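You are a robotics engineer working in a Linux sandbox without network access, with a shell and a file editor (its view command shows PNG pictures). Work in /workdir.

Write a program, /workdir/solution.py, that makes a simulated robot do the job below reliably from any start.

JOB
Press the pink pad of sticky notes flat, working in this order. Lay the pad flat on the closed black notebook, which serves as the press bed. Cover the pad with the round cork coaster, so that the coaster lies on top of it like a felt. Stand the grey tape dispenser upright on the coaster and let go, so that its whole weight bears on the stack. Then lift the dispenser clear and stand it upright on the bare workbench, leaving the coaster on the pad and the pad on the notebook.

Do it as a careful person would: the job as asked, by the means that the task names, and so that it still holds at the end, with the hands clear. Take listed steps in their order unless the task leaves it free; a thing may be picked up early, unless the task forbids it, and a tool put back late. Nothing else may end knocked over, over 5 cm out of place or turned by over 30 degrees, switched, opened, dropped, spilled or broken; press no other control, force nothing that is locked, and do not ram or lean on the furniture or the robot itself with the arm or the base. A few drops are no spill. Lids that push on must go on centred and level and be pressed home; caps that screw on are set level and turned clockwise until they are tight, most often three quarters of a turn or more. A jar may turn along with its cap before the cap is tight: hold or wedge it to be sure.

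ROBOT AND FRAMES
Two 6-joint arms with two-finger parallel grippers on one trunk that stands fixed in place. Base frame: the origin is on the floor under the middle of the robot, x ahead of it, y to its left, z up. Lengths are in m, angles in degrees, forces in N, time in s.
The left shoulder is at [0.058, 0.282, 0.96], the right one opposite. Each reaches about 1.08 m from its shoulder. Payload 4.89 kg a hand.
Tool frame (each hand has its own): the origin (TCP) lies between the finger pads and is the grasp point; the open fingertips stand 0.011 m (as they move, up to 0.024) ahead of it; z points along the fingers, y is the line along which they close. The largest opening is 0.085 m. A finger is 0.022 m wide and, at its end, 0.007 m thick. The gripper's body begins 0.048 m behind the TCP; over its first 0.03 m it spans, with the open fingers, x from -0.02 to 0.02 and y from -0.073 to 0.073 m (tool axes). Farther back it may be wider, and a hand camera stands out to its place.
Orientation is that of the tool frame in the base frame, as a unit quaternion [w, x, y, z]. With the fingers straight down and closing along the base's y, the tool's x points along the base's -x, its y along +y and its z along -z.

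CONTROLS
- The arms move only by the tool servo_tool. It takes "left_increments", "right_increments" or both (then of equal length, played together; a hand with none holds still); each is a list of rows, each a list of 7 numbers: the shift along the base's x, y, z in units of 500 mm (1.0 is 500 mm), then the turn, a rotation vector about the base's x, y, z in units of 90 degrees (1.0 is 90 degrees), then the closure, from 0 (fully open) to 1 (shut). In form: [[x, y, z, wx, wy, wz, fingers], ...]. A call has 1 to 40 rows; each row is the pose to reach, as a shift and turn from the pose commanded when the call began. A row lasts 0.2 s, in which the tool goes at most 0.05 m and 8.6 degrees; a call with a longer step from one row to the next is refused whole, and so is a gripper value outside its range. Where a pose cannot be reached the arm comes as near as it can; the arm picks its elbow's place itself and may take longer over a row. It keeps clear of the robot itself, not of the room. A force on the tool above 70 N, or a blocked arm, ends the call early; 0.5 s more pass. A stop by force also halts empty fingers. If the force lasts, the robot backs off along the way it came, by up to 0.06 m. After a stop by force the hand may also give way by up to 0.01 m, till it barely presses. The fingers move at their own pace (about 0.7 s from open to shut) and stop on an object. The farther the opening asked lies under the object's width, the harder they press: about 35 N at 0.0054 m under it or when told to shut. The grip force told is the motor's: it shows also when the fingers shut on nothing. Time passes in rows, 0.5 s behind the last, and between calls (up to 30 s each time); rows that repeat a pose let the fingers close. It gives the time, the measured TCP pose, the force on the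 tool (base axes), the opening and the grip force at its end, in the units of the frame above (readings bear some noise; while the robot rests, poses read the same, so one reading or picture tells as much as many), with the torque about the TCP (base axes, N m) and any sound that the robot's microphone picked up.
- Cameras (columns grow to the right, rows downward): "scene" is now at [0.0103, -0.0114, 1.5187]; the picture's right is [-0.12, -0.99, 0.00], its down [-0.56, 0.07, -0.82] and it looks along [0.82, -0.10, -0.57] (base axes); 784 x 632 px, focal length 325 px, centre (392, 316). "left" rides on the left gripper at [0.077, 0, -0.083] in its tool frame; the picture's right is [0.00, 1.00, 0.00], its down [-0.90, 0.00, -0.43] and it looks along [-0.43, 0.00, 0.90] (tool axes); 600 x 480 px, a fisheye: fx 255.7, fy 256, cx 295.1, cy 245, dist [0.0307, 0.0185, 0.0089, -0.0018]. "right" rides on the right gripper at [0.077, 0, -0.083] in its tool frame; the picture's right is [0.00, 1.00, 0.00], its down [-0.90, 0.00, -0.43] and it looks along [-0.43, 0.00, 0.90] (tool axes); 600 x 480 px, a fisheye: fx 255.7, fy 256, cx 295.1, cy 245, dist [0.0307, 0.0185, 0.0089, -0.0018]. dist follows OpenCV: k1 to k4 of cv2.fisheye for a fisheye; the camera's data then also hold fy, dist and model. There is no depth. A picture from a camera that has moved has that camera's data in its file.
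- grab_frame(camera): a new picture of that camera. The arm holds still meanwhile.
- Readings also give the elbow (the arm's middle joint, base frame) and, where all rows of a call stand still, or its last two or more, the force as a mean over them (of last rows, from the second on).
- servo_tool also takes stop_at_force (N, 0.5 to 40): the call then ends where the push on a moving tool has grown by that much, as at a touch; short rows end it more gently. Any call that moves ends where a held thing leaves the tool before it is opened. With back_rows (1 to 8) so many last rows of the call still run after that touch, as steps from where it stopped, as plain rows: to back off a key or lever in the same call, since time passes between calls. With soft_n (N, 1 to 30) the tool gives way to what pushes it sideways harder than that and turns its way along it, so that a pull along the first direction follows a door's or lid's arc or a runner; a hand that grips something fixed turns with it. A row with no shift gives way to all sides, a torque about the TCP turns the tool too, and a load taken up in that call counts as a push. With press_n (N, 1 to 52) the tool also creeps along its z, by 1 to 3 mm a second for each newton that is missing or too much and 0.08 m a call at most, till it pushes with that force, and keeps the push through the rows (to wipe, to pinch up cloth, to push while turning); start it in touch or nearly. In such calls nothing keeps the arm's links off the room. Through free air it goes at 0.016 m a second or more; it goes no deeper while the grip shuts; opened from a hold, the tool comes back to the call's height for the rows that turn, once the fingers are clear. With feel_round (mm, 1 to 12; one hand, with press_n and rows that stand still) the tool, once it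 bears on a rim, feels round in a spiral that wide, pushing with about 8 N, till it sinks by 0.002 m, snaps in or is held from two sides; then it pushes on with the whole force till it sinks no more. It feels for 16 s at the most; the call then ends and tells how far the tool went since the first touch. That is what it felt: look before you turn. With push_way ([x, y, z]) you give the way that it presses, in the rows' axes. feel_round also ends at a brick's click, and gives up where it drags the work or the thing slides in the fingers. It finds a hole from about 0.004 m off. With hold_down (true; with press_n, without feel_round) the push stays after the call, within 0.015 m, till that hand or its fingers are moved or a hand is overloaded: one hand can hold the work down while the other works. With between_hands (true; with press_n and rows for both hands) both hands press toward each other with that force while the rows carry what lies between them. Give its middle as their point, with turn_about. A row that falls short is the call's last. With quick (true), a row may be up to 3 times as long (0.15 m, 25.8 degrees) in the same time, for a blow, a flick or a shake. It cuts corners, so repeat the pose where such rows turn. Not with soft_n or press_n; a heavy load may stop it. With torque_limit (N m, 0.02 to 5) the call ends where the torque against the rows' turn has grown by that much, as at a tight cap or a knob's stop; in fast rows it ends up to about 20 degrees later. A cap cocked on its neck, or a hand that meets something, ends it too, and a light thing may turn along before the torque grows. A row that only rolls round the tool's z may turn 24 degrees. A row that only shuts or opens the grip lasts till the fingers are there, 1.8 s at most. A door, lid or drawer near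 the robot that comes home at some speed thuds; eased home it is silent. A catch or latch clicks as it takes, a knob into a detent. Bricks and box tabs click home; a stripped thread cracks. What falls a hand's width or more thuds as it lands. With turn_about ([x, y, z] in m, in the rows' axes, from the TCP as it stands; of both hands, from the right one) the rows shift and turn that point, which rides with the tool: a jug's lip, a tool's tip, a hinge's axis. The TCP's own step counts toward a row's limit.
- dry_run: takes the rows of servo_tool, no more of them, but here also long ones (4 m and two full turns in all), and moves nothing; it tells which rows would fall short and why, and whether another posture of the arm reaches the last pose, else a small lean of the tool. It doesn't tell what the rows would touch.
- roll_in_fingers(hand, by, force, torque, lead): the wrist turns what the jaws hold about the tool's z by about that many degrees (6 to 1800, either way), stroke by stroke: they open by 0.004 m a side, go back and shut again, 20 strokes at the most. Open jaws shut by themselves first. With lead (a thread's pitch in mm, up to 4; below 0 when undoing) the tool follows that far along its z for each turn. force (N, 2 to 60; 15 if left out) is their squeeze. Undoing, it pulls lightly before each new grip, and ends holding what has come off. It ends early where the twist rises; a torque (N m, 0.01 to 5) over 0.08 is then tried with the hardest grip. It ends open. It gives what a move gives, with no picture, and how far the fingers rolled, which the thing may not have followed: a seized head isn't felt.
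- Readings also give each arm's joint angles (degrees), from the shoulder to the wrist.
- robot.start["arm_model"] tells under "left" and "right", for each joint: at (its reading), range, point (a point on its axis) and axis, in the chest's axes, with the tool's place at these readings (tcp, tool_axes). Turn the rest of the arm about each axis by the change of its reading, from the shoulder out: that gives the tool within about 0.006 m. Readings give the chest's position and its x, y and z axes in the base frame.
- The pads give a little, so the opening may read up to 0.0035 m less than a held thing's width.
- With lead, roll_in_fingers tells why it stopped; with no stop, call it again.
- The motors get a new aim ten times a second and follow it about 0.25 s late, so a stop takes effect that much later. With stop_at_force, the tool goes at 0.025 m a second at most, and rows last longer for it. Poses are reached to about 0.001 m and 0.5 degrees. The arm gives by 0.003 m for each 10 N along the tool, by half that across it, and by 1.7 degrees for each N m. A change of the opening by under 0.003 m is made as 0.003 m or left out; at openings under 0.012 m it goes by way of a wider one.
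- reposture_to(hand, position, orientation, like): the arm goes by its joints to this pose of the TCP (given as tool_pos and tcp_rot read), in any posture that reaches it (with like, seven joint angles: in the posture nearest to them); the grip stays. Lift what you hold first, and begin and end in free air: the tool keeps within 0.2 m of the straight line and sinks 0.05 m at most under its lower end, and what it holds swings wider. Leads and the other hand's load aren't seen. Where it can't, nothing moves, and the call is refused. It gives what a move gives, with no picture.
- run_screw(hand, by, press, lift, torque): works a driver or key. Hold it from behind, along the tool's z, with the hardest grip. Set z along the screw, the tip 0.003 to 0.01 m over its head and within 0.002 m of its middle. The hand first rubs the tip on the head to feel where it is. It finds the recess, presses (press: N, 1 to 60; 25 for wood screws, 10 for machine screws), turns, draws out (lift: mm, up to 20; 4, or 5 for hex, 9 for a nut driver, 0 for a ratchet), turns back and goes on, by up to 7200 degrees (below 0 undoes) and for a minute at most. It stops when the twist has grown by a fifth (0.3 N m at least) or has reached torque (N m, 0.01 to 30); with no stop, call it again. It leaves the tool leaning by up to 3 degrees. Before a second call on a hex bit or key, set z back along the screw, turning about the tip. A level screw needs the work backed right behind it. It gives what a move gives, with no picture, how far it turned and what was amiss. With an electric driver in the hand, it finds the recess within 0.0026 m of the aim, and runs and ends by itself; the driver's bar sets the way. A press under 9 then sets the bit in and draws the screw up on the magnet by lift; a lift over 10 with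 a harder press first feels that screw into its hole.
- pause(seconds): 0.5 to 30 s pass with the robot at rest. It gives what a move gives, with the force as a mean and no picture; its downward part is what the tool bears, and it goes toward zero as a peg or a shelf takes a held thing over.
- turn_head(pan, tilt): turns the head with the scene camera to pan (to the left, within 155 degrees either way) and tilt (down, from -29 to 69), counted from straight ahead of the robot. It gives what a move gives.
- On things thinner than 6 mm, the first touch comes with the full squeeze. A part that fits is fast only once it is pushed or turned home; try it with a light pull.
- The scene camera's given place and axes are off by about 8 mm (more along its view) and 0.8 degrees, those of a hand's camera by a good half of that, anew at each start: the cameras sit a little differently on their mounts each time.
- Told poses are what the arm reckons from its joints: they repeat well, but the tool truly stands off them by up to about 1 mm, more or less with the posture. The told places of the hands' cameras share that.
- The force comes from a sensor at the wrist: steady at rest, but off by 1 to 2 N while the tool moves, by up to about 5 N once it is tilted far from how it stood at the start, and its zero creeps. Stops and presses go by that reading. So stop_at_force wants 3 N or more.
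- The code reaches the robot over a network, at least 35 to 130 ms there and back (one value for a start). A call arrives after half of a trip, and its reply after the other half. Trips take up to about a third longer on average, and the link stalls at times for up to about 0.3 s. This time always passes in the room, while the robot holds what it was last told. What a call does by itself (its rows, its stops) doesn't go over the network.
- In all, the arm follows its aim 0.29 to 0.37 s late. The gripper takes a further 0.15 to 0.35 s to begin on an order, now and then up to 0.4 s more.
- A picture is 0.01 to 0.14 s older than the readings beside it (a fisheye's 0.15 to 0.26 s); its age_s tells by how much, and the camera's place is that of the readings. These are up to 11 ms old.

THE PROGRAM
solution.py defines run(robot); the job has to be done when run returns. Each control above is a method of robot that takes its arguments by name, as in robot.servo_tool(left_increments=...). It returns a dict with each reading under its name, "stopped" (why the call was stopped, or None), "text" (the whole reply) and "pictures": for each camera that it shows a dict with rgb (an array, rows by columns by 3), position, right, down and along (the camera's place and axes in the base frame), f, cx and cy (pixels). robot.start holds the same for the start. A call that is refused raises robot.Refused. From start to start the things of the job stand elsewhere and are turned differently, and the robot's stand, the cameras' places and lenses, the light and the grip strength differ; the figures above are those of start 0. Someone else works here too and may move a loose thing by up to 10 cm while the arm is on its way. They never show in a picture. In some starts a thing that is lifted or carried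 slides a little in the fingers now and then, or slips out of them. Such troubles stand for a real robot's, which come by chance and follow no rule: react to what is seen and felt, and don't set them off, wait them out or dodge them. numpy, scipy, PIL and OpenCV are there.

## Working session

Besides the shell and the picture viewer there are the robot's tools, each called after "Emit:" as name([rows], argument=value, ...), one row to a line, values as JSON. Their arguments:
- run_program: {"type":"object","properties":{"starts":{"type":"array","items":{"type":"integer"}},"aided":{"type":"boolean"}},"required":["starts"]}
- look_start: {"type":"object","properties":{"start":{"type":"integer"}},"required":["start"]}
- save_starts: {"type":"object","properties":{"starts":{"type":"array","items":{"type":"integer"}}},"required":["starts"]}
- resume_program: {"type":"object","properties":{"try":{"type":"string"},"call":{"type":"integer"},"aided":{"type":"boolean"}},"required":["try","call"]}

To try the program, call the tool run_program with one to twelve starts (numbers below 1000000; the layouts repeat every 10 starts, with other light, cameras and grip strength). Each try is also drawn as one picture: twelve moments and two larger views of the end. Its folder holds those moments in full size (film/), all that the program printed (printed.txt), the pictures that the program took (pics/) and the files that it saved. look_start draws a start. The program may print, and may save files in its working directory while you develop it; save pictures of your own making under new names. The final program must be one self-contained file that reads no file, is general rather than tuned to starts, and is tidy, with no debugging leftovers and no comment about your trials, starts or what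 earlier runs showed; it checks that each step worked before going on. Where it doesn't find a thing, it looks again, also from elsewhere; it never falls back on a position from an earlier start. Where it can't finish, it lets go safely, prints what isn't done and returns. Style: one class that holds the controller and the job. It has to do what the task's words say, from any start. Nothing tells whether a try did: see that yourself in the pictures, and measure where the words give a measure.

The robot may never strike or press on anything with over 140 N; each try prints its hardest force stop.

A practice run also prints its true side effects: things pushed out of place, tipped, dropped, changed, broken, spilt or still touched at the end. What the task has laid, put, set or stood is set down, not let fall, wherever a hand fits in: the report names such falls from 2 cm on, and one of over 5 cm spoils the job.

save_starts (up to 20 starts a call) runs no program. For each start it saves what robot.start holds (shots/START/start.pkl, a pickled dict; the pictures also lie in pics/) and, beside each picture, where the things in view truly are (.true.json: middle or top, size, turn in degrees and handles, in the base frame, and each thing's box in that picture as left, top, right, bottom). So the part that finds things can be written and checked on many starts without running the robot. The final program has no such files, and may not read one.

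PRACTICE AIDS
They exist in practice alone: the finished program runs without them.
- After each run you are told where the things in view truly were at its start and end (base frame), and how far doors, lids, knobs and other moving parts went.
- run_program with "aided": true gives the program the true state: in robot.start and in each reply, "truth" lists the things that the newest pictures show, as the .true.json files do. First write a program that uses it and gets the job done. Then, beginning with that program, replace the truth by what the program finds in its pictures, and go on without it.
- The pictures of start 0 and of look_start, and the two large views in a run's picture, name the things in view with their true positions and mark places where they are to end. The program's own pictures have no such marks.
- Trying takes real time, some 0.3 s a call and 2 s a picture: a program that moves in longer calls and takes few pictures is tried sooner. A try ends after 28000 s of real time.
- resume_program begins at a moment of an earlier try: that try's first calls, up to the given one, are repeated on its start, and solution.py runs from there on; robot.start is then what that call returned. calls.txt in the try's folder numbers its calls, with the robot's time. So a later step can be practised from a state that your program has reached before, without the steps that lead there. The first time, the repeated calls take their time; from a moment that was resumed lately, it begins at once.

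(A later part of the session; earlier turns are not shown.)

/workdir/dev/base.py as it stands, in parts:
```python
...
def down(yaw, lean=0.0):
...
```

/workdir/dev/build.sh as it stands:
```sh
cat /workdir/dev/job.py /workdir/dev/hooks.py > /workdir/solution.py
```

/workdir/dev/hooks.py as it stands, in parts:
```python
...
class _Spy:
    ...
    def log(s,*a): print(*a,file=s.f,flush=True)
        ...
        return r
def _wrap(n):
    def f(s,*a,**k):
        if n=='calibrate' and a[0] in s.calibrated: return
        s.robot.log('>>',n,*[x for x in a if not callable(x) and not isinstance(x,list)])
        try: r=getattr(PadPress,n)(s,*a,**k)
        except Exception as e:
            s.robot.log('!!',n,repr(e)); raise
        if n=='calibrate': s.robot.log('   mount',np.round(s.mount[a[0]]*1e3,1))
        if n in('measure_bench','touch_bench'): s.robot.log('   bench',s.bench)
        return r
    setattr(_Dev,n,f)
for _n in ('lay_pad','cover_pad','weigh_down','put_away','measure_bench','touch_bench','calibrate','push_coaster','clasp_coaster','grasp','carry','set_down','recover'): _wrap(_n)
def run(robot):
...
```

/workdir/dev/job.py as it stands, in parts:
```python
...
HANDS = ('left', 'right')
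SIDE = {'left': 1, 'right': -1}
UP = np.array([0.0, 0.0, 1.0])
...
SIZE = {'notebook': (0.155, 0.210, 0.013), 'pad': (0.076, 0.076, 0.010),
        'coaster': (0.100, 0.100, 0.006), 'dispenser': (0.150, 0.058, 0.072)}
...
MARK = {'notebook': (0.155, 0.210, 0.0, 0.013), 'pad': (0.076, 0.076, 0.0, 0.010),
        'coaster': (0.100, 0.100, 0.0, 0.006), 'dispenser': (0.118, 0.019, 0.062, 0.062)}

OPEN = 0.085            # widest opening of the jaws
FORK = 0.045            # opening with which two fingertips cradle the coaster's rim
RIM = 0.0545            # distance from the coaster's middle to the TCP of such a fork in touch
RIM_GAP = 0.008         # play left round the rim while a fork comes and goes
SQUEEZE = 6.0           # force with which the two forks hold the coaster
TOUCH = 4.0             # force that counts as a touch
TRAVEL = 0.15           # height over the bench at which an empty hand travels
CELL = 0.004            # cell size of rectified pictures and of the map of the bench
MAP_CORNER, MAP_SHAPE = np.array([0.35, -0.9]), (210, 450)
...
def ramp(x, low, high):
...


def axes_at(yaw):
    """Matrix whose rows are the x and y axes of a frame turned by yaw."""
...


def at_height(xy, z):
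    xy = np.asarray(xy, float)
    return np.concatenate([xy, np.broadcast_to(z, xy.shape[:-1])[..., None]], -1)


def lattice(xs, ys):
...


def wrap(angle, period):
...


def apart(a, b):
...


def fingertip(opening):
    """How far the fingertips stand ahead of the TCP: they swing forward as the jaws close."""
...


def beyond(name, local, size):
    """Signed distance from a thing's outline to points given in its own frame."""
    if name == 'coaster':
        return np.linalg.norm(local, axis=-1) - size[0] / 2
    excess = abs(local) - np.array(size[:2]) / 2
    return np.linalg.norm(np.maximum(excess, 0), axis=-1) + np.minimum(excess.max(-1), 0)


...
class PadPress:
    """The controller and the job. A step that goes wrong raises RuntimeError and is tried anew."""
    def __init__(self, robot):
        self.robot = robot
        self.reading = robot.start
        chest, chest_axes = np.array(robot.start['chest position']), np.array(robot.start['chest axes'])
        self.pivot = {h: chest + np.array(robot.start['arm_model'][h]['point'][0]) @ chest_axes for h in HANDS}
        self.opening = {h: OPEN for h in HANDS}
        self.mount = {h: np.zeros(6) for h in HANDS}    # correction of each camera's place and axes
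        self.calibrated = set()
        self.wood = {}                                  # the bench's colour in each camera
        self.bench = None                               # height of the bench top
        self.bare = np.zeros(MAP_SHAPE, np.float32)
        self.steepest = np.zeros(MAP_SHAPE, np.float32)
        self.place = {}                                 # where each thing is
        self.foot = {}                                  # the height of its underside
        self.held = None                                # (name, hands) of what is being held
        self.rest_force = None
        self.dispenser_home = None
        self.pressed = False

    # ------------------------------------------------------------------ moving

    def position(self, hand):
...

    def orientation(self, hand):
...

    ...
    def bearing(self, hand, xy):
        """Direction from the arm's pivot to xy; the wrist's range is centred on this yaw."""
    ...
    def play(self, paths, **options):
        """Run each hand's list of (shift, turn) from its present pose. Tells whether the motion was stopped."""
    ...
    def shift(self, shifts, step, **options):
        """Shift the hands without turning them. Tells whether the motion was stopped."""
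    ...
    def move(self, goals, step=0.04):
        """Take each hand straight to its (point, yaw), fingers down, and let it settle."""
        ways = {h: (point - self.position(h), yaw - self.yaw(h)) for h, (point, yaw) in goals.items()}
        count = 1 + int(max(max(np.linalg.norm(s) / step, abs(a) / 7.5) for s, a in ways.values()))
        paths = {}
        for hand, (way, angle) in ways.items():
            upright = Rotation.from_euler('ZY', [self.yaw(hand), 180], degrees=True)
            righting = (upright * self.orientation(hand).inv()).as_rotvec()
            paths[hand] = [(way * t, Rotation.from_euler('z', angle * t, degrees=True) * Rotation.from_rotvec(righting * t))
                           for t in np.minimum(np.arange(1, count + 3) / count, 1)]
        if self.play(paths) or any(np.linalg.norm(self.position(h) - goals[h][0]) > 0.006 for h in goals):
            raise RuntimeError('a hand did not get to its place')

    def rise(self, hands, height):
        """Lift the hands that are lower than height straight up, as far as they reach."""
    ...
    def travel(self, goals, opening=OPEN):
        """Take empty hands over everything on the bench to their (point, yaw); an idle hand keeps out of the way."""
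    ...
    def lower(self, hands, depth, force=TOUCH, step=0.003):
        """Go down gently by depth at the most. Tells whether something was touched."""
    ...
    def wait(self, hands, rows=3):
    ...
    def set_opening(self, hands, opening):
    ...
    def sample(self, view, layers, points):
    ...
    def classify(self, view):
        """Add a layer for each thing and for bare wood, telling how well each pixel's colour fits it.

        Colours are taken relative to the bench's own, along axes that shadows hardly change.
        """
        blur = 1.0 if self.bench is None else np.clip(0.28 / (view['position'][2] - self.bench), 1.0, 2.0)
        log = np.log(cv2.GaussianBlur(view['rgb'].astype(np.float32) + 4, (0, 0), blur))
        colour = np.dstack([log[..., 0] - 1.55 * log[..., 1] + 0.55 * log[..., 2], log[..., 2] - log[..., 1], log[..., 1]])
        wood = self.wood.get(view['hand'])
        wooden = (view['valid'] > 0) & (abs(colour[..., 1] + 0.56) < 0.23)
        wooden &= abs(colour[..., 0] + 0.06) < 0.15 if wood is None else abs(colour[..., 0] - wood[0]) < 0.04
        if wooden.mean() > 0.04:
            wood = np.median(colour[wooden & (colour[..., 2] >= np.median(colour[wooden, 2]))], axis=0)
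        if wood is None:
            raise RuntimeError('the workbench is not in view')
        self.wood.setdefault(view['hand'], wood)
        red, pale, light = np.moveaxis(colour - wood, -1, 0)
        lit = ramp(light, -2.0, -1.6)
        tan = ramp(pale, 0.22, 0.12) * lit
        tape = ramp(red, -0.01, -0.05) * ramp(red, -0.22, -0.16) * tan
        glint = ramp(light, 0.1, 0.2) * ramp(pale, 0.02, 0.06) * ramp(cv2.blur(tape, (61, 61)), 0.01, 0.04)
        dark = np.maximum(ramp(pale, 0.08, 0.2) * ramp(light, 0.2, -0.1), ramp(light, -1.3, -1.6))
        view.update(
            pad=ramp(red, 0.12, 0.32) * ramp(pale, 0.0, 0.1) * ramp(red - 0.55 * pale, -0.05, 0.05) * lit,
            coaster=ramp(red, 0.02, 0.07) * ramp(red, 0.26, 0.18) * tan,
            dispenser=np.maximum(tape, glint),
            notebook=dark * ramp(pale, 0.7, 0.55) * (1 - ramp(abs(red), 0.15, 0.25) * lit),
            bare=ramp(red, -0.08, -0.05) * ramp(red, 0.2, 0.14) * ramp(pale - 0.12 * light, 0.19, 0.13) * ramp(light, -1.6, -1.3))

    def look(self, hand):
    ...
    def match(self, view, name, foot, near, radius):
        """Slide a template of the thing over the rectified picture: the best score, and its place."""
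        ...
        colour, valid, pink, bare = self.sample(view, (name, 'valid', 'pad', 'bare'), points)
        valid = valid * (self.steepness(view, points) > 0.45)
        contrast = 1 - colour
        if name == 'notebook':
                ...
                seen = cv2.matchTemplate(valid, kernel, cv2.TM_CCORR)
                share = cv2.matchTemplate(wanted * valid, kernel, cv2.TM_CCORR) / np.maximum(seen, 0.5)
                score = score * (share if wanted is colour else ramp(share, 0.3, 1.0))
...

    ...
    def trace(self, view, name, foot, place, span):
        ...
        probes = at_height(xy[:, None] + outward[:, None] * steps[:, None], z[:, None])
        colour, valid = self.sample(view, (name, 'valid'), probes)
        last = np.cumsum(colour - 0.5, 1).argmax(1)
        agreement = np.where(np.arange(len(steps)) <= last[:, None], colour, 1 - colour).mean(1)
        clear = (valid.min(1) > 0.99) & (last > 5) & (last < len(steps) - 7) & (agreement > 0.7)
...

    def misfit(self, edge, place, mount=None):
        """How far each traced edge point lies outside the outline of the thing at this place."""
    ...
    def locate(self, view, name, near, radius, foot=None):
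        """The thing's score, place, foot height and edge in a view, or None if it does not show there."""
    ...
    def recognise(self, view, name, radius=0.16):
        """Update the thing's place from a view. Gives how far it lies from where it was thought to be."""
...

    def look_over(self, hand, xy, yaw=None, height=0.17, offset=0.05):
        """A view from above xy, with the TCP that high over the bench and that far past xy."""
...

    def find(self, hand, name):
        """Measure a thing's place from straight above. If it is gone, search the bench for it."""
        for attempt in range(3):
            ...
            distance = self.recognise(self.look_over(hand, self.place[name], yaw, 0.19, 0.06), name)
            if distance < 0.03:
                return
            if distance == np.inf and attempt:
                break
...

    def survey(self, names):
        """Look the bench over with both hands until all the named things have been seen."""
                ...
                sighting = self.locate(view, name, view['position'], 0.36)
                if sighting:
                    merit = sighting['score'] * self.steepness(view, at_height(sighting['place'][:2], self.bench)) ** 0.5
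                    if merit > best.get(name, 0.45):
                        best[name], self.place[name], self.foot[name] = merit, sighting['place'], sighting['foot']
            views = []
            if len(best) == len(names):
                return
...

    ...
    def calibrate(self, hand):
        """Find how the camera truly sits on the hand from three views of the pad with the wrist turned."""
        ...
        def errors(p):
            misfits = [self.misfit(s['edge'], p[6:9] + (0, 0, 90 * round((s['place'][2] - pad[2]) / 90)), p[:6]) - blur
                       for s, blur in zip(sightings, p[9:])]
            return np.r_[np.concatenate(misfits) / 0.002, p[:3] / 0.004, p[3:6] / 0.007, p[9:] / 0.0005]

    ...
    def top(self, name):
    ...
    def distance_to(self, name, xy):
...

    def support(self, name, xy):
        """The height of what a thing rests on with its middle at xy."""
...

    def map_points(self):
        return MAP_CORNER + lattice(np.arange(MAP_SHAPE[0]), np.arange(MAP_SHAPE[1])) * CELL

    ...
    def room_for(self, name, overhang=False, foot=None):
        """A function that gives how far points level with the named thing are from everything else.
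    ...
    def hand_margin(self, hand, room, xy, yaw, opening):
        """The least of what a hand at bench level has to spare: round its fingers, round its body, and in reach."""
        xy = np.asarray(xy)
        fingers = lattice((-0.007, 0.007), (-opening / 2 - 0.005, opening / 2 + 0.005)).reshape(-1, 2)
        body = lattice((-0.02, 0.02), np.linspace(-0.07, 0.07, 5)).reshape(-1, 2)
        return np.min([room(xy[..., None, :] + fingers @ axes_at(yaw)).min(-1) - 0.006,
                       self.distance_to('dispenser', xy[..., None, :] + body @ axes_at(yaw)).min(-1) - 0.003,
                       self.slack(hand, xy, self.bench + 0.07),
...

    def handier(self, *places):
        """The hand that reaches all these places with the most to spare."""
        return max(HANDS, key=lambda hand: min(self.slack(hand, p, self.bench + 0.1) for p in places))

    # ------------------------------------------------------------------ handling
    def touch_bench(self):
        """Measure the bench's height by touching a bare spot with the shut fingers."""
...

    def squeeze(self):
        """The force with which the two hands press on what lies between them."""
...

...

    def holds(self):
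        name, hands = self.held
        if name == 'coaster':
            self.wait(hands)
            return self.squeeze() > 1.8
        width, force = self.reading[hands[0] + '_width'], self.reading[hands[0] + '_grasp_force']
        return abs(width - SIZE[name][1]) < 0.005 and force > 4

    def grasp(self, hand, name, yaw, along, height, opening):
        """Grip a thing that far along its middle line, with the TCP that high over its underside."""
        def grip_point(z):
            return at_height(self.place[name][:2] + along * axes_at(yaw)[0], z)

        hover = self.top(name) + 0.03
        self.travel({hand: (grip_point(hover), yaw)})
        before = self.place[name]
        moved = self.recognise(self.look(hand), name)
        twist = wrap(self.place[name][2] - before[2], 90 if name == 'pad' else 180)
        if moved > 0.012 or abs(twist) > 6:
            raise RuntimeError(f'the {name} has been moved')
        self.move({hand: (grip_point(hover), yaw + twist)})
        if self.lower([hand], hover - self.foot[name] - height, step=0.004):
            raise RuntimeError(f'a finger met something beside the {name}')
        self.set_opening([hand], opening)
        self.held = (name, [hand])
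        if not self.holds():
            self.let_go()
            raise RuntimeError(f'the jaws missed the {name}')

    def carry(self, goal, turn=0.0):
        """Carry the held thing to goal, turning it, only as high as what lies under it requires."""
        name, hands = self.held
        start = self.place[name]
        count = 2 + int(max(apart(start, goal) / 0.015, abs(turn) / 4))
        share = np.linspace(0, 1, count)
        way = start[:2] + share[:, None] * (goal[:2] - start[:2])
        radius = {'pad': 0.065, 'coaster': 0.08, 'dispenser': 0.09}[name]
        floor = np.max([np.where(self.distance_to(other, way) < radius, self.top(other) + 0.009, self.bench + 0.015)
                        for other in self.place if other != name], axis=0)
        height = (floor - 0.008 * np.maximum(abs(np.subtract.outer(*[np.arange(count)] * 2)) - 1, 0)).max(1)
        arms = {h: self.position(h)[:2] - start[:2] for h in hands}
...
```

```bash
cd /workdir && cp dev/job.py dev/job_v1.py && python3 - <<'EOF'
import re
s=open('dev/job.py').read()
def rep(a,b,cnt=1):
    global s
    assert s.count(a)==cnt,(s.count(a),a)
    s=s.replace(a,b)

rep('''OPEN = 0.085            # widest opening of the jaws
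FORK = 0.045            # opening with which two fingertips cradle the coaster's rim
RIM = 0.0545            # distance from the coaster's middle to the TCP of such a fork in touch
RIM_GAP = 0.008         # play left round the rim while a fork comes and goes
SQUEEZE = 6.0           # force with which the two forks hold the coaster
TOUCH = 4.0             # force that counts as a touch
''','''# The radius that each takes up while it is carried, fingers included.
SWEEP = {'pad': 0.065, 'coaster': 0.085, 'dispenser': 0.09}

OPEN = 0.085            # widest opening of the jaws
FORK = 0.046            # opening with which two fingertips cradle the coaster's rim to hold it
PUSHER = 0.03           # the same to push it
RIM_GAP = 0.008         # play left round the rim while a fork comes and goes
SQUEEZE = 6.0           # force with which the two forks hold the coaster
TOUCH = 4.0             # force that counts as a touch
WAIST = 0.032           # height over the dispenser's underside at which it is gripped
CLEARANCE = 0.018       # height at which a thing is carried over what lies under it
''')
rep('''def beyond(name, local, size):''','''def rim(opening):
    """Distance from the coaster's middle to the TCP of a fork whose two fingertips touch its rim."""
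    return 0.0102 + np.sqrt(SIZE['coaster'][0] ** 2 - opening ** 2) / 2


def fingers(xy, yaw, opening):
    """Points on the fingertips of hands at xy; the fingertips end within 6 mm of them."""
    across = opening / 2 + 0.005
    return np.asarray(xy)[..., None, :] + lattice((-0.007, 0.007), (-across, across)).reshape(-1, 2) @ axes_at(yaw)


def beyond(name, local, size):''')
rep('''        self.held = None                                # (name, hands) of what is being held
        self.rest_force = None
        self.dispenser_home = None
        self.pressed = False
''','''        self.held = None                                # (name, hands) of what is being held
        self.taken_from = None                          # where that was picked up
        self.rest_force = None                          # the hands' force readings before they clasp the coaster
        self.tape_at_grip = None                        # how wide the tape looked as the dispenser was gripped
        self.dispenser_home = None
        self.surveyed = self.checked = self.pressed = self.stood_aside = False
''')
rep('''            paths[hand] = [(way * t, Rotation.from_euler('z', angle * t, degrees=True) * Rotation.from_rotvec(righting * t))
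                           for t in np.minimum(np.arange(1, count + 3) / count, 1)]''',
'''            paths[hand] = [(way * t, spin(angle * t) * Rotation.from_rotvec(righting * t))
                           for t in np.minimum(np.arange(1, count + 3) / count, 1)]''')
rep('''def at_height(xy, z):''','''def spin(yaw):
    return Rotation.from_euler('z', yaw, degrees=True)


def at_height(xy, z):''')
rep('''        colour = np.dstack([log[..., 0] - 1.55 * log[..., 1] + 0.55 * log[..., 2], log[..., 2] - log[..., 1], log[..., 1]])
''','''        colour = log @ np.array([(1, -1.55, 0.55), (0, -1, 1), (0, 1, 0)], np.float32).T
''')
rep('''            bare=ramp(red, -0.08, -0.05) * ramp(red, 0.2, 0.14) * ramp(pale - 0.12 * light, 0.19, 0.13) * ramp(light, -1.6, -1.3))''',
'''            bare=(ramp(red, -0.08, -0.05) * ramp(red, 0.2, 0.14) * ramp(pale - 0.12 * light, 0.19, 0.13)
                  * ramp(light, -1.6, -1.3)))''')
rep('''        valid = valid * (self.steepness(view, points) > 0.45)
''','''        valid = valid * (self.steepness(view, points) > 0.45) * self.uncovered(name, points[..., :2])
        least_seen = 0.5 if self.uncovered(name, near[:2]) else 0.2
''')
rep("np.maximum(seen, 0.5)","np.maximum(seen, least_seen)")
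rep('''        colour, valid = self.sample(view, (name, 'valid'), probes)
''','''        colour, valid = self.sample(view, (name, 'valid'), probes)
        valid = valid * self.uncovered(name, probes[..., :2])
''')
rep('''    def look_over(self, hand''','''    def confirm(self, hand, name, tolerance, must_show=True):
        """Make sure, from where the hand is, that a thing still lies where it was measured."""
        sighting = self.locate(self.look(hand), name, self.place[name], 0.16)
        if sighting and apart(sighting['place'], self.place[name]) > tolerance:
            self.place[name], self.foot[name] = sighting['place'], sighting['foot']
            raise RuntimeError(f'the {name} has been moved')
        if must_show and not sighting:
            raise RuntimeError(f'the {name} is gone')

    def look_over(self, hand''')
rep('''        """Measure a thing's place from straight above. If it is gone, search the bench for it."""''',
'''        """Measure a thing's place from straight above, unless it is covered. If it is gone, search the bench."""''')
rep('''            if distance < 0.03:
                return
''','''            if distance < 0.03 or distance == np.inf and not self.uncovered(name, self.place[name][:2]):
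                return
''')
rep('''                if sighting:
                    merit = sighting['score'] * self.steepness(view, at_height(sighting['place'][:2], self.bench)) ** 0.5
                    if merit > best.get(name, 0.45):
                        best[name], self.place[name], self.foot[name] = merit, sighting['place'], sighting['foot']
''','''                if sighting:
                    steepness = self.steepness(view, at_height(sighting['place'][:2], self.bench))
                    merit = sighting['score'] * np.sqrt(steepness)
                    if merit > best.get(name, 0.58):
                        best[name], self.place[name], self.foot[name] = merit, sighting['place'], sighting['foot']
''')
rep('''            misfits = [self.misfit(s['edge'], p[6:9] + (0, 0, 90 * round((s['place'][2] - pad[2]) / 90)), p[:6]) - blur
                       for s, blur in zip(sightings, p[9:])]''',
'''            turns = [90 * round((s['place'][2] - pad[2]) / 90) for s in sightings]
            misfits = [self.misfit(s['edge'], p[6:9] + turn * UP, p[:6]) - blur
                       for s, turn, blur in zip(sightings, turns, p[9:])]''')
i=s.index('    def support(self'); k=s.index('    def map_points(self')
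s=s[:i]+'''    def beneath(self, name):
        """The things that can lie under the named one."""
        return [other for other in itertools.takewhile(lambda other: other != name, SIZE) if other in self.place]

    def support(self, name, xy):
        """The height of what a thing rests on with its middle at xy."""
        return max([self.top(other) for other in self.beneath(name) if self.distance_to(other, xy[:2]) < 0],
                   default=self.bench)

    def prop(self, name):
        """What a thing leans on, if something higher than its support lies well under it; else None."""
        return max([other for other in self.beneath(name) if self.top(other) > self.foot[name] + 0.002
                    and self.distance_to(other, self.place[name][:2]) < SIZE[name][1] / 2 - 0.012],
                   key=self.top, default=None)

    def uncovered(self, name, xy):
        """Whether the named thing would show at xy, with none of the other things on top of it."""
        return np.all([self.distance_to(other, xy) > 0.004 for other in self.place if name in self.beneath(other)],
                      axis=0)

'''+s[k:]
rep('''        xy = np.asarray(xy)
        fingers = lattice((-0.007, 0.007), (-opening / 2 - 0.005, opening / 2 + 0.005)).reshape(-1, 2)
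        body = lattice((-0.02, 0.02), np.linspace(-0.07, 0.07, 5)).reshape(-1, 2)
        return np.min([room(xy[..., None, :] + fingers @ axes_at(yaw)).min(-1) - 0.006,
''','''        body = lattice((-0.02, 0.02), np.linspace(-0.07, 0.07, 5)).reshape(-1, 2)
        return np.min([room(fingers(xy, yaw, opening)).min(-1) - 0.006,
''')
rep('''        """The hand that reaches all these places with the most to spare."""
        return max(HANDS, key=lambda hand: min(self.slack(hand, p, self.bench + 0.1) for p in places))
''','''        """The hand that reaches all these places best; of two that reach well, one whose camera is calibrated."""
        def merit(hand):
            slack = min(self.slack(hand, p, self.bench + 0.1) for p in places)
            return slack + (slack > 0.03 and hand in self.calibrated)

        return max(HANDS, key=merit)
''')
i=s.index('    def squeeze(self')
s=s[:i]+'''    def holds(self):
        name, hands = self.held
        if name == 'coaster':
            return self.squeeze() > 1.8
        width, force = self.reading[hands[0] + '_width'], self.reading[hands[0] + '_grasp_force']
        return abs(width - SIZE[name][1]) < 0.005 and force > 4

    def grasp(self, hand, name, yaw, along, height, opening, leeway):
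        """Grip a thing that far along its middle line, with the TCP that high over its underside.

        If the fingers touch something no more than leeway short of that depth, they grip there.
        """
        def grip_point(z):
            return at_height(self.place[name][:2] + along * axes_at(yaw)[0], z)

        hover, depth = self.top(name) + 0.03 + leeway / 2, self.foot[name] + height
        self.travel({hand: (grip_point(hover), yaw)})
        before = self.place[name]
        moved = self.recognise(self.look(hand), name)
        twist = wrap(self.place[name][2] - before[2], 90 if name == 'pad' else 180)
        if moved > 0.02 or abs(twist) > 8:
            raise RuntimeError(f'the {name} has been moved')
        self.move({hand: (grip_point(hover), yaw + twist)})
        if self.lower([hand], hover - depth, step=0.004):
            if self.position(hand)[2] > depth + leeway:
                raise RuntimeError(f'a finger met something beside the {name}')
            self.shift({hand: UP * (fingertip(opening) - fingertip(OPEN))}, 0.004)
        self.set_opening([hand], opening)
        self.held, self.taken_from = (name, [hand]), self.place[name].copy()
        if not self.holds():
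            raise RuntimeError(f'the jaws missed the {name}')

    def carry(self, goal, turn=0.0):
        """Carry the held thing to goal, turning it, in short legs."""
        name = self.held[0]
        start = self.place[name][:2].copy()
        legs = 1 + int(apart(start, goal) / 0.06)
        for leg in range(1, legs + 1):
            self.carry_leg(start + (goal[:2] - start) * leg / legs, turn / legs)
            if name == 'dispenser':
                self.mind_slide(may_regrip=leg < legs)

    def carry_leg(self, goal, turn):
        """Take the held thing clear over what lies between here and goal, and check that it is still held."""
        name, hands = self.held
        start = self.place[name]
        share = np.linspace(0, 1, 2 + int(max(apart(start, goal) / 0.012, abs(turn) / 4)))
        way = share[:, None] * (goal - start[:2])
        under = [self.top(other) for other in self.place
                 if other != name and self.distance_to(other, start[:2] + way).min() < SWEEP[name]]
        climb = max(under, default=self.bench) + CLEARANCE - self.foot[name]
        if climb > 0.002:
            stopped = self.shift({h: UP * climb for h in hands}, 0.006)
            self.foot[name], climb = self.foot[name] + climb, 0.0
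            if stopped or not self.holds():
                raise RuntimeError(f'the {name} slipped as it was lifted')
        before = {h: self.position(h) for h in hands}
        arms = {h: before[h][:2] - start[:2] for h in hands}
        stopped = self.play({h: [(at_height(xy + arms[h] @ axes_at(turn * t) - arms[h], climb * t), spin(turn * t))
                                 for xy, t in zip(way, share)] for h in hands})
        gone = np.mean([self.position(h) - before[h] for h in hands], axis=0)
        self.place[name], self.foot[name] = start + (*gone[:2], turn), self.foot[name] + gone[2]
        if stopped or not self.holds():
            raise RuntimeError(f'the {name} slipped on the way')

    def set_down(self):
        """Lower the held thing until it rests, and let go of it."""
        name, hands = self.held
        rest = self.support(name, self.place[name])
        force = TOUCH + 2 * (name == 'dispenser')
        if not self.lower(hands, self.foot[name] - rest + 0.008, force, 0.002) and self.holds():
            self.lower(hands, rest - self.bench + 0.012, force, 0.002)
        self.let_go()

    def let_go(self):
        name, hands = self.held
        if name == 'coaster':
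            self.spread(RIM_GAP + 0.002)
        else:
            self.set_opening(hands, OPEN)
        self.held, self.foot[name] = None, self.support(name, self.place[name])
        self.rise(hands, self.bench + TRAVEL)

    def recover(self):
        """Take what is still held back to where it was picked up, put it down there, and get the hands clear."""
        if self.held and self.holds():
            self.attempt(lambda: self.carry(self.taken_from), 'take it back')
        if self.held and self.holds():
            self.set_down()
        elif self.held:
            self.let_go()
        if self.bench is not None:
            self.rise(HANDS, self.bench + TRAVEL)

    # ------------------------------------------------------------------ the pad

    def press_spot(self):
        """The spot on the notebook that is nearest to its middle and within the reach of both hands."""
        notebook = self.place['notebook']
        local = lattice(np.linspace(-0.025, 0.025, 11), np.linspace(-0.055, 0.055, 23)).reshape(-1, 2)
        xy = notebook[:2] + local @ axes_at(notebook[2])
        slack = np.min([self.slack(hand, xy, self.bench + TRAVEL) for hand in HANDS], axis=0)
        return xy[(np.minimum(slack, 0.005) - 0.1 * np.linalg.norm(local, axis=1)).argmax()]

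    def take_pad(self, hand):
        """Grip the pad by the two sides, and at the place along them, where the fingers have the most room."""
        pad, room, prop = self.place['pad'], self.room_for('pad', overhang=True), self.prop('pad')
        straight = self.bearing(hand, pad)

        def margin(yaw, along):
            return self.hand_margin(hand, room, pad[:2] + along * axes_at(yaw)[0], yaw, OPEN)

        def merit(grip):
            return min(margin(*grip), 0.012) - 0.3 * abs(grip[1]) - 2e-5 * abs(grip[0] - straight)

        yaws = straight + wrap(pad[2] - straight, 90) + np.array([-90, 0, 90])
        yaw, along = max(itertools.product(yaws, (0, -0.01, 0.01, -0.02, 0.02)), key=merit)
        if prop and margin(yaw, along) < 0:
            yaw, along = max(itertools.product(yaws, [0]), key=merit)
        opening = SIZE['pad'][1] - 0.003
        leeway = self.top(prop) - self.foot['pad'] if prop else 0.0
        self.grasp(hand, 'pad', yaw, along, fingertip(opening) + 0.001, opening, leeway)

    def lay_pad(self):
        hand = self.handier(self.place['pad'], self.press_spot())
        self.find(hand, 'notebook')
        self.calibrate(hand)
        self.find(hand, 'pad')
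        self.take_pad(hand)
        for _ in range(3):
            spot = self.press_spot()
            turn = wrap(self.place['notebook'][2] - self.yaw(hand), 90)
            if abs(self.yaw(hand) + turn - self.bearing(hand, spot)) > 135:
                turn -= 90 * np.sign(self.yaw(hand))
            self.carry(spot, turn)
            self.recognise(self.look(hand), 'notebook')
            if apart(self.press_spot(), spot) < 0.012:
                break
        self.set_down()

    # ------------------------------------------------------------------ the coaster

    @staticmethod
    def forks(centre, angle, gap):
        """Each hand's (xy, yaw) that far off the rim, cameras outward, on a line turned by angle from y."""
        return {h: (centre + SIDE[h] * (rim(FORK) + gap) * axes_at(angle)[1], angle - 90 * SIDE[h]) for h in HANDS}

    def hold_margin(self, room, centres):
        """For a coaster at each centre: the best line on which to hold it, and what the hands have to spare there."""
        angles = np.array(sorted(range(-45, 46, 5), key=abs))
        margins = np.array([np.min([self.hand_margin(hand, room, xy, yaw, FORK) for gap in (0, RIM_GAP)
                                    for hand, (xy, yaw) in self.forks(centres, angle, gap).items()], axis=0)
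                            for angle in angles])
        return angles[np.minimum(margins, 0.012).argmax(0)], margins.max(0)

    def bring_forks(self, forks, opening, level):
        """Set each hand's fork beside the coaster's rim at its (xy, yaw), with the tips just above level."""
        hands, leaning = list(forks), self.prop('coaster') is not None
        hover = self.top('coaster') + 0.04 + 0.015 * leaning
        self.travel({h: (at_height(xy, hover), yaw) for h, (xy, yaw) in forks.items()})
        self.confirm(hands[0], 'coaster', 0.03 if leaning else 0.015)
        self.set_opening(hands, opening)
        low = level + fingertip(opening)
        for hand in hands:
            touched = self.lower([hand], self.position(hand)[2] - low + 0.004)
            height = self.position(hand)[2]
            if touched and height > low + 0.0035:
                raise RuntimeError('a finger met something beside the coaster')
            seat = max(height, low - 0.0015) + 0.001 if touched else low + 0.002
            self.shift({hand: UP * (seat - height)}, 0.004)

    def push_coaster(self, hand, yaw, ahead, length, level):
        """Slide the coaster that far by its rim."""
        self.bring_forks({hand: (self.place['coaster'][:2] - (rim(PUSHER) + RIM_GAP) * ahead, yaw)}, PUSHER, level)
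        blocked = self.shift({hand: at_height((RIM_GAP + length) * ahead, 0)}, 0.005, stop_at_force=2 * TOUCH)
        self.place['coaster'][:2] = self.position(hand)[:2] + rim(PUSHER) * ahead
        self.foot['coaster'] = self.support('coaster', self.place['coaster'])
        self.shift({hand: at_height(-RIM_GAP * ahead, 0)}, 0.004)
        if blocked:
            raise RuntimeError('the coaster would not slide')

    def push_to_room(self, room):
        """The push that best brings the coaster toward a place where both hands can take it, or None."""
        centre, berth, level = self.place['coaster'][:2], self.room_for('coaster'), self.foot['coaster']
        lengths = np.arange(0, 0.25, 0.01)
        best_merit, best_push = self.hold_margin(room, centre)[1] + 0.002, None
        for heading in self.place['notebook'][2] + np.arange(0, 360, 10):
            ahead = axes_at(heading)[0]
            way = centre + lengths[:, None] * ahead
            gain = np.minimum(self.hold_margin(room, way)[1], 0.015) - 0.03 * lengths
            clear = berth(way) >= min(berth(centre) - 0.002, SIZE['coaster'][0] / 2 + 0.004)
            if level > self.bench:
                clear &= self.distance_to('notebook', way) < max(self.distance_to('notebook', centre) + 0.001, -0.01)
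            for hand in HANDS:
                yaw = self.bearing(hand, centre) + wrap(heading - self.bearing(hand, centre), 180)
                track = np.vstack([centre - RIM_GAP * ahead, way[1:]]) - rim(PUSHER) * ahead
                margin = np.minimum.accumulate(np.where(clear, self.hand_margin(hand, room, track, yaw, PUSHER), -1))
                merit = np.where((margin > 0) & (lengths > 0), gain + 0.3 * np.minimum(margin - 0.008, 0), -1)
                if merit.max() > best_merit:
                    best_merit, best_push = merit.max(), (hand, yaw, ahead, lengths[merit.argmax()], level)
        return best_push

    def push_uphill(self, prop):
        """The push that slides a leaning coaster up toward the pad, till it tips onto its prop."""
        centre = self.place['coaster'][:2]
        ahead = (self.place['pad'][:2] - centre) / apart(self.place['pad'], centre)
        lengths = np.arange(0, 0.09, 0.002)
        way = centre + lengths[:, None] * ahead
        track = way - rim(PUSHER) * ahead
        hand = self.handier(track[0], track[-1])
        straight = self.bearing(hand, centre)
        yaw = straight + wrap(np.degrees(np.arctan2(ahead[1], ahead[0])) - straight, 180)
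        floor = np.max([np.where(self.distance_to(other, fingers(track, yaw, PUSHER)).min(-1) < 0.008,
                                 self.top(other), self.bench) for other in self.beneath('coaster')], axis=0)
        level = floor[lengths <= 0.01].max()
        going = np.logical_and.accumulate((floor <= level) & (self.distance_to(prop, way) > -0.018))
        return hand, yaw, ahead, lengths[going].max(), level

    def squeeze(self):
        """The force with which the two hands, at rest, press on what lies between them."""
        self.wait(HANDS)
        between = self.position('left') - self.position('right')
        left, right = (np.array(self.reading[h + '_ft_force']) - self.rest_force[h] for h in HANDS)
        return (left - right) @ between / np.linalg.norm(between) / 2

    def spread(self, distance):
        """Move each hand that far away from the other."""
        between = (self.position('left') - self.position('right')) * (1, 1, 0)
        self.shift({h: SIDE[h] * distance * between / np.linalg.norm(between) for h in HANDS}, 0.003)

    def tighten(self, least, most):
        """Move the hands together or apart until their squeeze lies between least and most."""
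        for _ in range(8):
            squeeze = self.squeeze()
            if least <= squeeze <= most:
                return
            self.spread(np.clip((squeeze - (least + most) / 2) / 4500, -0.001, 0.001))
        if self.squeeze() < least / 2:
            raise RuntimeError('the hands missed the coaster')

    def clasp_coaster(self, angle):
        """Take the coaster between both hands' forks; narrowing them centres it, so that all four tips bear."""
        self.bring_forks(self.forks(self.place['coaster'][:2], angle, RIM_GAP), FORK, self.foot['coaster'])
        self.wait(HANDS)
        self.rest_force = {h: np.array(self.reading[h + '_ft_force']) for h in HANDS}
        self.spread(-RIM_GAP + 0.0015)
        self.held, self.taken_from = ('coaster', HANDS), self.place['coaster'].copy()
        for narrowing in (0.0035, 0.007, 0.0105):
            self.tighten(SQUEEZE / 2, SQUEEZE + 1)
            self.set_opening(HANDS, FORK - narrowing)
        self.tighten(SQUEEZE, SQUEEZE + 3)
        left, right = self.position('left'), self.position('right')
        if abs(apart(left, right) / 2 - rim(self.opening['left'])) > 0.005:
            raise RuntimeError('the coaster does not sit between the fingertips')
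        self.place['coaster'][:2] = (left + right)[:2] / 2

    def take_coaster(self):
        """Clasp the coaster, after sliding it to where that can be done. Gives the line on which it is held."""
        for _ in range(6):
            self.find(self.handier(self.place['coaster']), 'coaster')
            room, prop = self.room_for('coaster', overhang=True), self.prop('coaster')
            angle, margin = self.hold_margin(room, self.place['coaster'][:2])
            push = self.push_uphill(prop) if prop else self.push_to_room(room) if margin < 0.003 else None
            if push is None and margin > -0.004:
                self.clasp_coaster(angle)
                return angle
            if push is None:
                break
            self.push_coaster(*push)
            if prop:
                self.find(self.handier(self.place['coaster']), 'coaster')
                self.find(self.handier(self.place['pad']), 'pad')
        raise RuntimeError('there is no room to take the coaster')

    def cover_pad(self):
        for hand in HANDS:
            self.calibrate(hand)
        angle = self.take_coaster()
        pad, distance = self.place['pad'][:2], apart(self.place['pad'], self.place['coaster'])
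        if distance > 0.15:
            self.carry(pad + (self.place['coaster'][:2] - pad) * 0.15 / distance)
            self.confirm(min(HANDS, key=lambda h: apart(self.position(h), pad)), 'pad', 0.015, must_show=False)

        def merit(final):
            slack = min(self.slack(h, xy, self.bench + TRAVEL) for h, (xy, _) in self.forks(pad, final, 0).items())
            return min(slack, 0.01) - 1e-5 * abs(final - angle)

        self.carry(pad, max(range(-45, 46, 5), key=merit) - angle)
        self.set_down()

    # ------------------------------------------------------------------ the dispenser

    def tape_width(self, hand):
        """How wide the held dispenser's tape looks from the hand."""
        local = at_height(lattice(np.linspace(-0.005, 0.03, 15), np.linspace(-0.016, 0.016, 81)),
                          WAIST - MARK['dispenser'][3])
        points = self.position(hand) + local @ self.orientation(hand).as_matrix().T
        tape, = self.sample(self.look(hand), ['dispenser'], points)
        return 0.032 * max((tape > 0.4).mean(), 0.1)

    def take_dispenser(self, hand):
        self.find(hand, 'dispenser')
        straight = self.bearing(hand, self.place['dispenser'])
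        yaw = straight + wrap(self.place['dispenser'][2] - straight, 180)
        self.grasp(hand, 'dispenser', yaw, 0.0, WAIST, FORK, 0.02)
        self.tape_at_grip = self.tape_width(hand)

    def mind_slide(self, may_regrip):
        """Allow for how far the dispenser has slid down in the fingers, which makes its tape look narrower.

        If it is far and there is bare bench below, put it down to be gripped anew.
        """
        hand, place = self.held[1][0], self.place['dispenser']
        slide = np.clip(0.07 * (self.tape_at_grip / self.tape_width(hand) - 1), 0, 0.025)
        self.foot['dispenser'] = self.position(hand)[2] - WAIST - slide
        if slide > 0.012 and may_regrip and self.standing_room(place[:2], place[2]) > 0.004:
            self.set_down()
            raise RuntimeError('the dispenser slid in the fingers')

    def standing_room(self, xy, yaw):
        """How much bare bench the dispenser and the open fingers would have all round at xy."""
        sole = lattice(np.linspace(-0.08, 0.08, 11), np.linspace(-0.03, 0.03, 5)).reshape(-1, 2)
        footprint = np.vstack([sole, [(0, -0.055), (0, 0.055)]]) @ axes_at(yaw)
        return self.room_for('dispenser', foot=self.bench)(xy[..., None, :] + footprint).min(-1)

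    def bare_spot(self, hand, near):
        """The place nearest to near where the hand can stand the dispenser on the bare bench."""
        xy = near[:2] + lattice(*[np.arange(-0.25, 0.251, 0.01)] * 2).reshape(-1, 2)
        margin = np.minimum(self.standing_room(xy, self.place['dispenser'][2]),
                            self.slack(hand, xy, self.bench + TRAVEL) + 0.02)
        best = (np.minimum(margin, 0.02) - 0.03 * np.linalg.norm(xy - near[:2], axis=1)).argmax()
        if margin[best] < 0.004:
            raise RuntimeError('there is no bare spot for the dispenser')
        return xy[best]

    def weigh_down(self):
        hand = self.handier(self.place['dispenser'], self.place['coaster'])
        self.take_dispenser(hand)
        if self.dispenser_home is None:
            self.dispenser_home = self.taken_from
        self.stood_aside = False
        self.carry(self.place['coaster'])
        self.set_down()
        self.reading = self.robot.pause(seconds=4)
        self.find(hand, 'dispenser')
        self.pressed = apart(self.place['dispenser'], self.place['coaster']) < 0.02

    def put_away(self):
        hand = self.handier(self.place['dispenser'], self.dispenser_home)
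        self.look_over(hand, self.dispenser_home, height=0.22)
        spot = self.bare_spot(hand, self.dispenser_home)
        self.take_dispenser(hand)
        self.carry(spot)
        self.set_down()
        self.stood_aside = True

    # ------------------------------------------------------------------ the job

    def pad_is_laid(self):
        pad = self.place['pad'][:2]
        return self.distance_to('notebook', pad) < -SIZE['pad'][0] / 2 and apart(pad, self.press_spot()) < 0.035

    def pad_is_covered(self):
        return apart(self.place['coaster'], self.place['pad']) < 0.012

    def dispenser_is_on_notebook(self):
        place = self.place['dispenser']
        sole = lattice(np.linspace(-0.075, 0.075, 7), (-0.029, 0.029)) @ axes_at(place[2])
        return self.dispenser_home is not None and self.distance_to('notebook', place[:2] + sole).min() < 0

    def find_things(self):
        self.survey(list(SIZE))
        self.touch_bench()
        self.surveyed = self.checked = True

    def check_things(self):
        """Look at the things again from the top of the stack down."""
        for name in reversed(SIZE):
            self.find(self.handier(self.place[name]), name)
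            if self.dispenser_is_on_notebook():
                break
        for name in SIZE:
            self.foot[name] = self.support(name, self.place[name])
        self.pressed = self.pressed and self.pad_is_laid() and self.pad_is_covered()
        self.checked = True

    def steps_left(self):
        """The steps that remain, judged by where the things were last seen, as (method, description)."""
        steps = [(self.lay_pad, 'lay the pad on the notebook'),
                 (self.cover_pad, 'cover the pad with the coaster'),
                 (self.weigh_down, 'stand the dispenser on the coaster'),
                 (self.put_away, 'stand the dispenser on the bare bench')]
        if not self.surveyed:
            return [(self.find_things, 'find the things')] + steps
        done = [self.pad_is_laid(), self.pad_is_covered(), self.pressed,
                self.stood_aside and not self.dispenser_is_on_notebook(), False]
        left = steps[done.index(False):]
        if self.dispenser_is_on_notebook() and len(left) > 1:
            left = steps[-1:] + left
        return left if self.checked else [(self.check_things, 'check where the things are')] + left

    def attempt(self, step, description):
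        """Tells whether the step went through."""
        try:
            step()
        except (RuntimeError, self.robot.Refused) as trouble:
            print(f'While trying to {description}: {trouble}.')
            return False
        return True

    def run(self):
        for _ in range(ROUNDS):
            if not self.steps_left():
                break
            step, description = self.steps_left()[0]
            self.checked = False
            if not self.attempt(step, description):
                self.attempt(self.recover, 'let go')
        undone = [description for _, description in self.steps_left()]
        print('Not done: ' + '; '.join(undone) + '.' if undone else 'The pad has been pressed.')


def run(robot):
    PadPress(robot).run()
'''
rep('''CELL = 0.004 ''','''ROUNDS = 33             # steps and checks that are tried before giving up
CELL = 0.004 ''')
rep("""'dispenser': (0.118, 0.019, 0.062, 0.062)}

# The radius""","""'dispenser': (0.118, 0.019, 0.062, 0.062)}
# The radius""")
open('dev/job.py','w').write(s)
h=open('dev/hooks.py').read()
h=h.replace("'push_coaster',","'push_coaster','check_things',")
h=h.replace("def _wrap(n):","""    def mind_slide(s,may_regrip):
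        try: return super().mind_slide(may_regrip)
        finally:
            if s.held: s.robot.log('      slide %.1f'%(1e3*(s.position(s.held[1][0])[2]-WAIST-s.foot['dispenser'])),'true %.1f'%(1e3*(s.position(s.held[1][0])[2]-WAIST+0.036-s.robot.truth['tape dispenser']['centre'][2])) if s.robot.truth else '')
    def squeeze(s):
        r=super().squeeze(); s.robot.log('      squeeze %.1f rim %.1f'%(r,500*apart(s.position('left'),s.position('right')))); return r
def _wrap(n):""")
open('dev/hooks.py','w').write(h)
EOF
python3 -m pyflakes dev/job.py; awk 'length>120{print FILENAME": "FNR}' dev/job.py; sh dev/build.sh; python3 -c "import solution"; wc -l dev/job.py
```

```text
1023 dev/job.py
python3.13: No module named pyflakes
```

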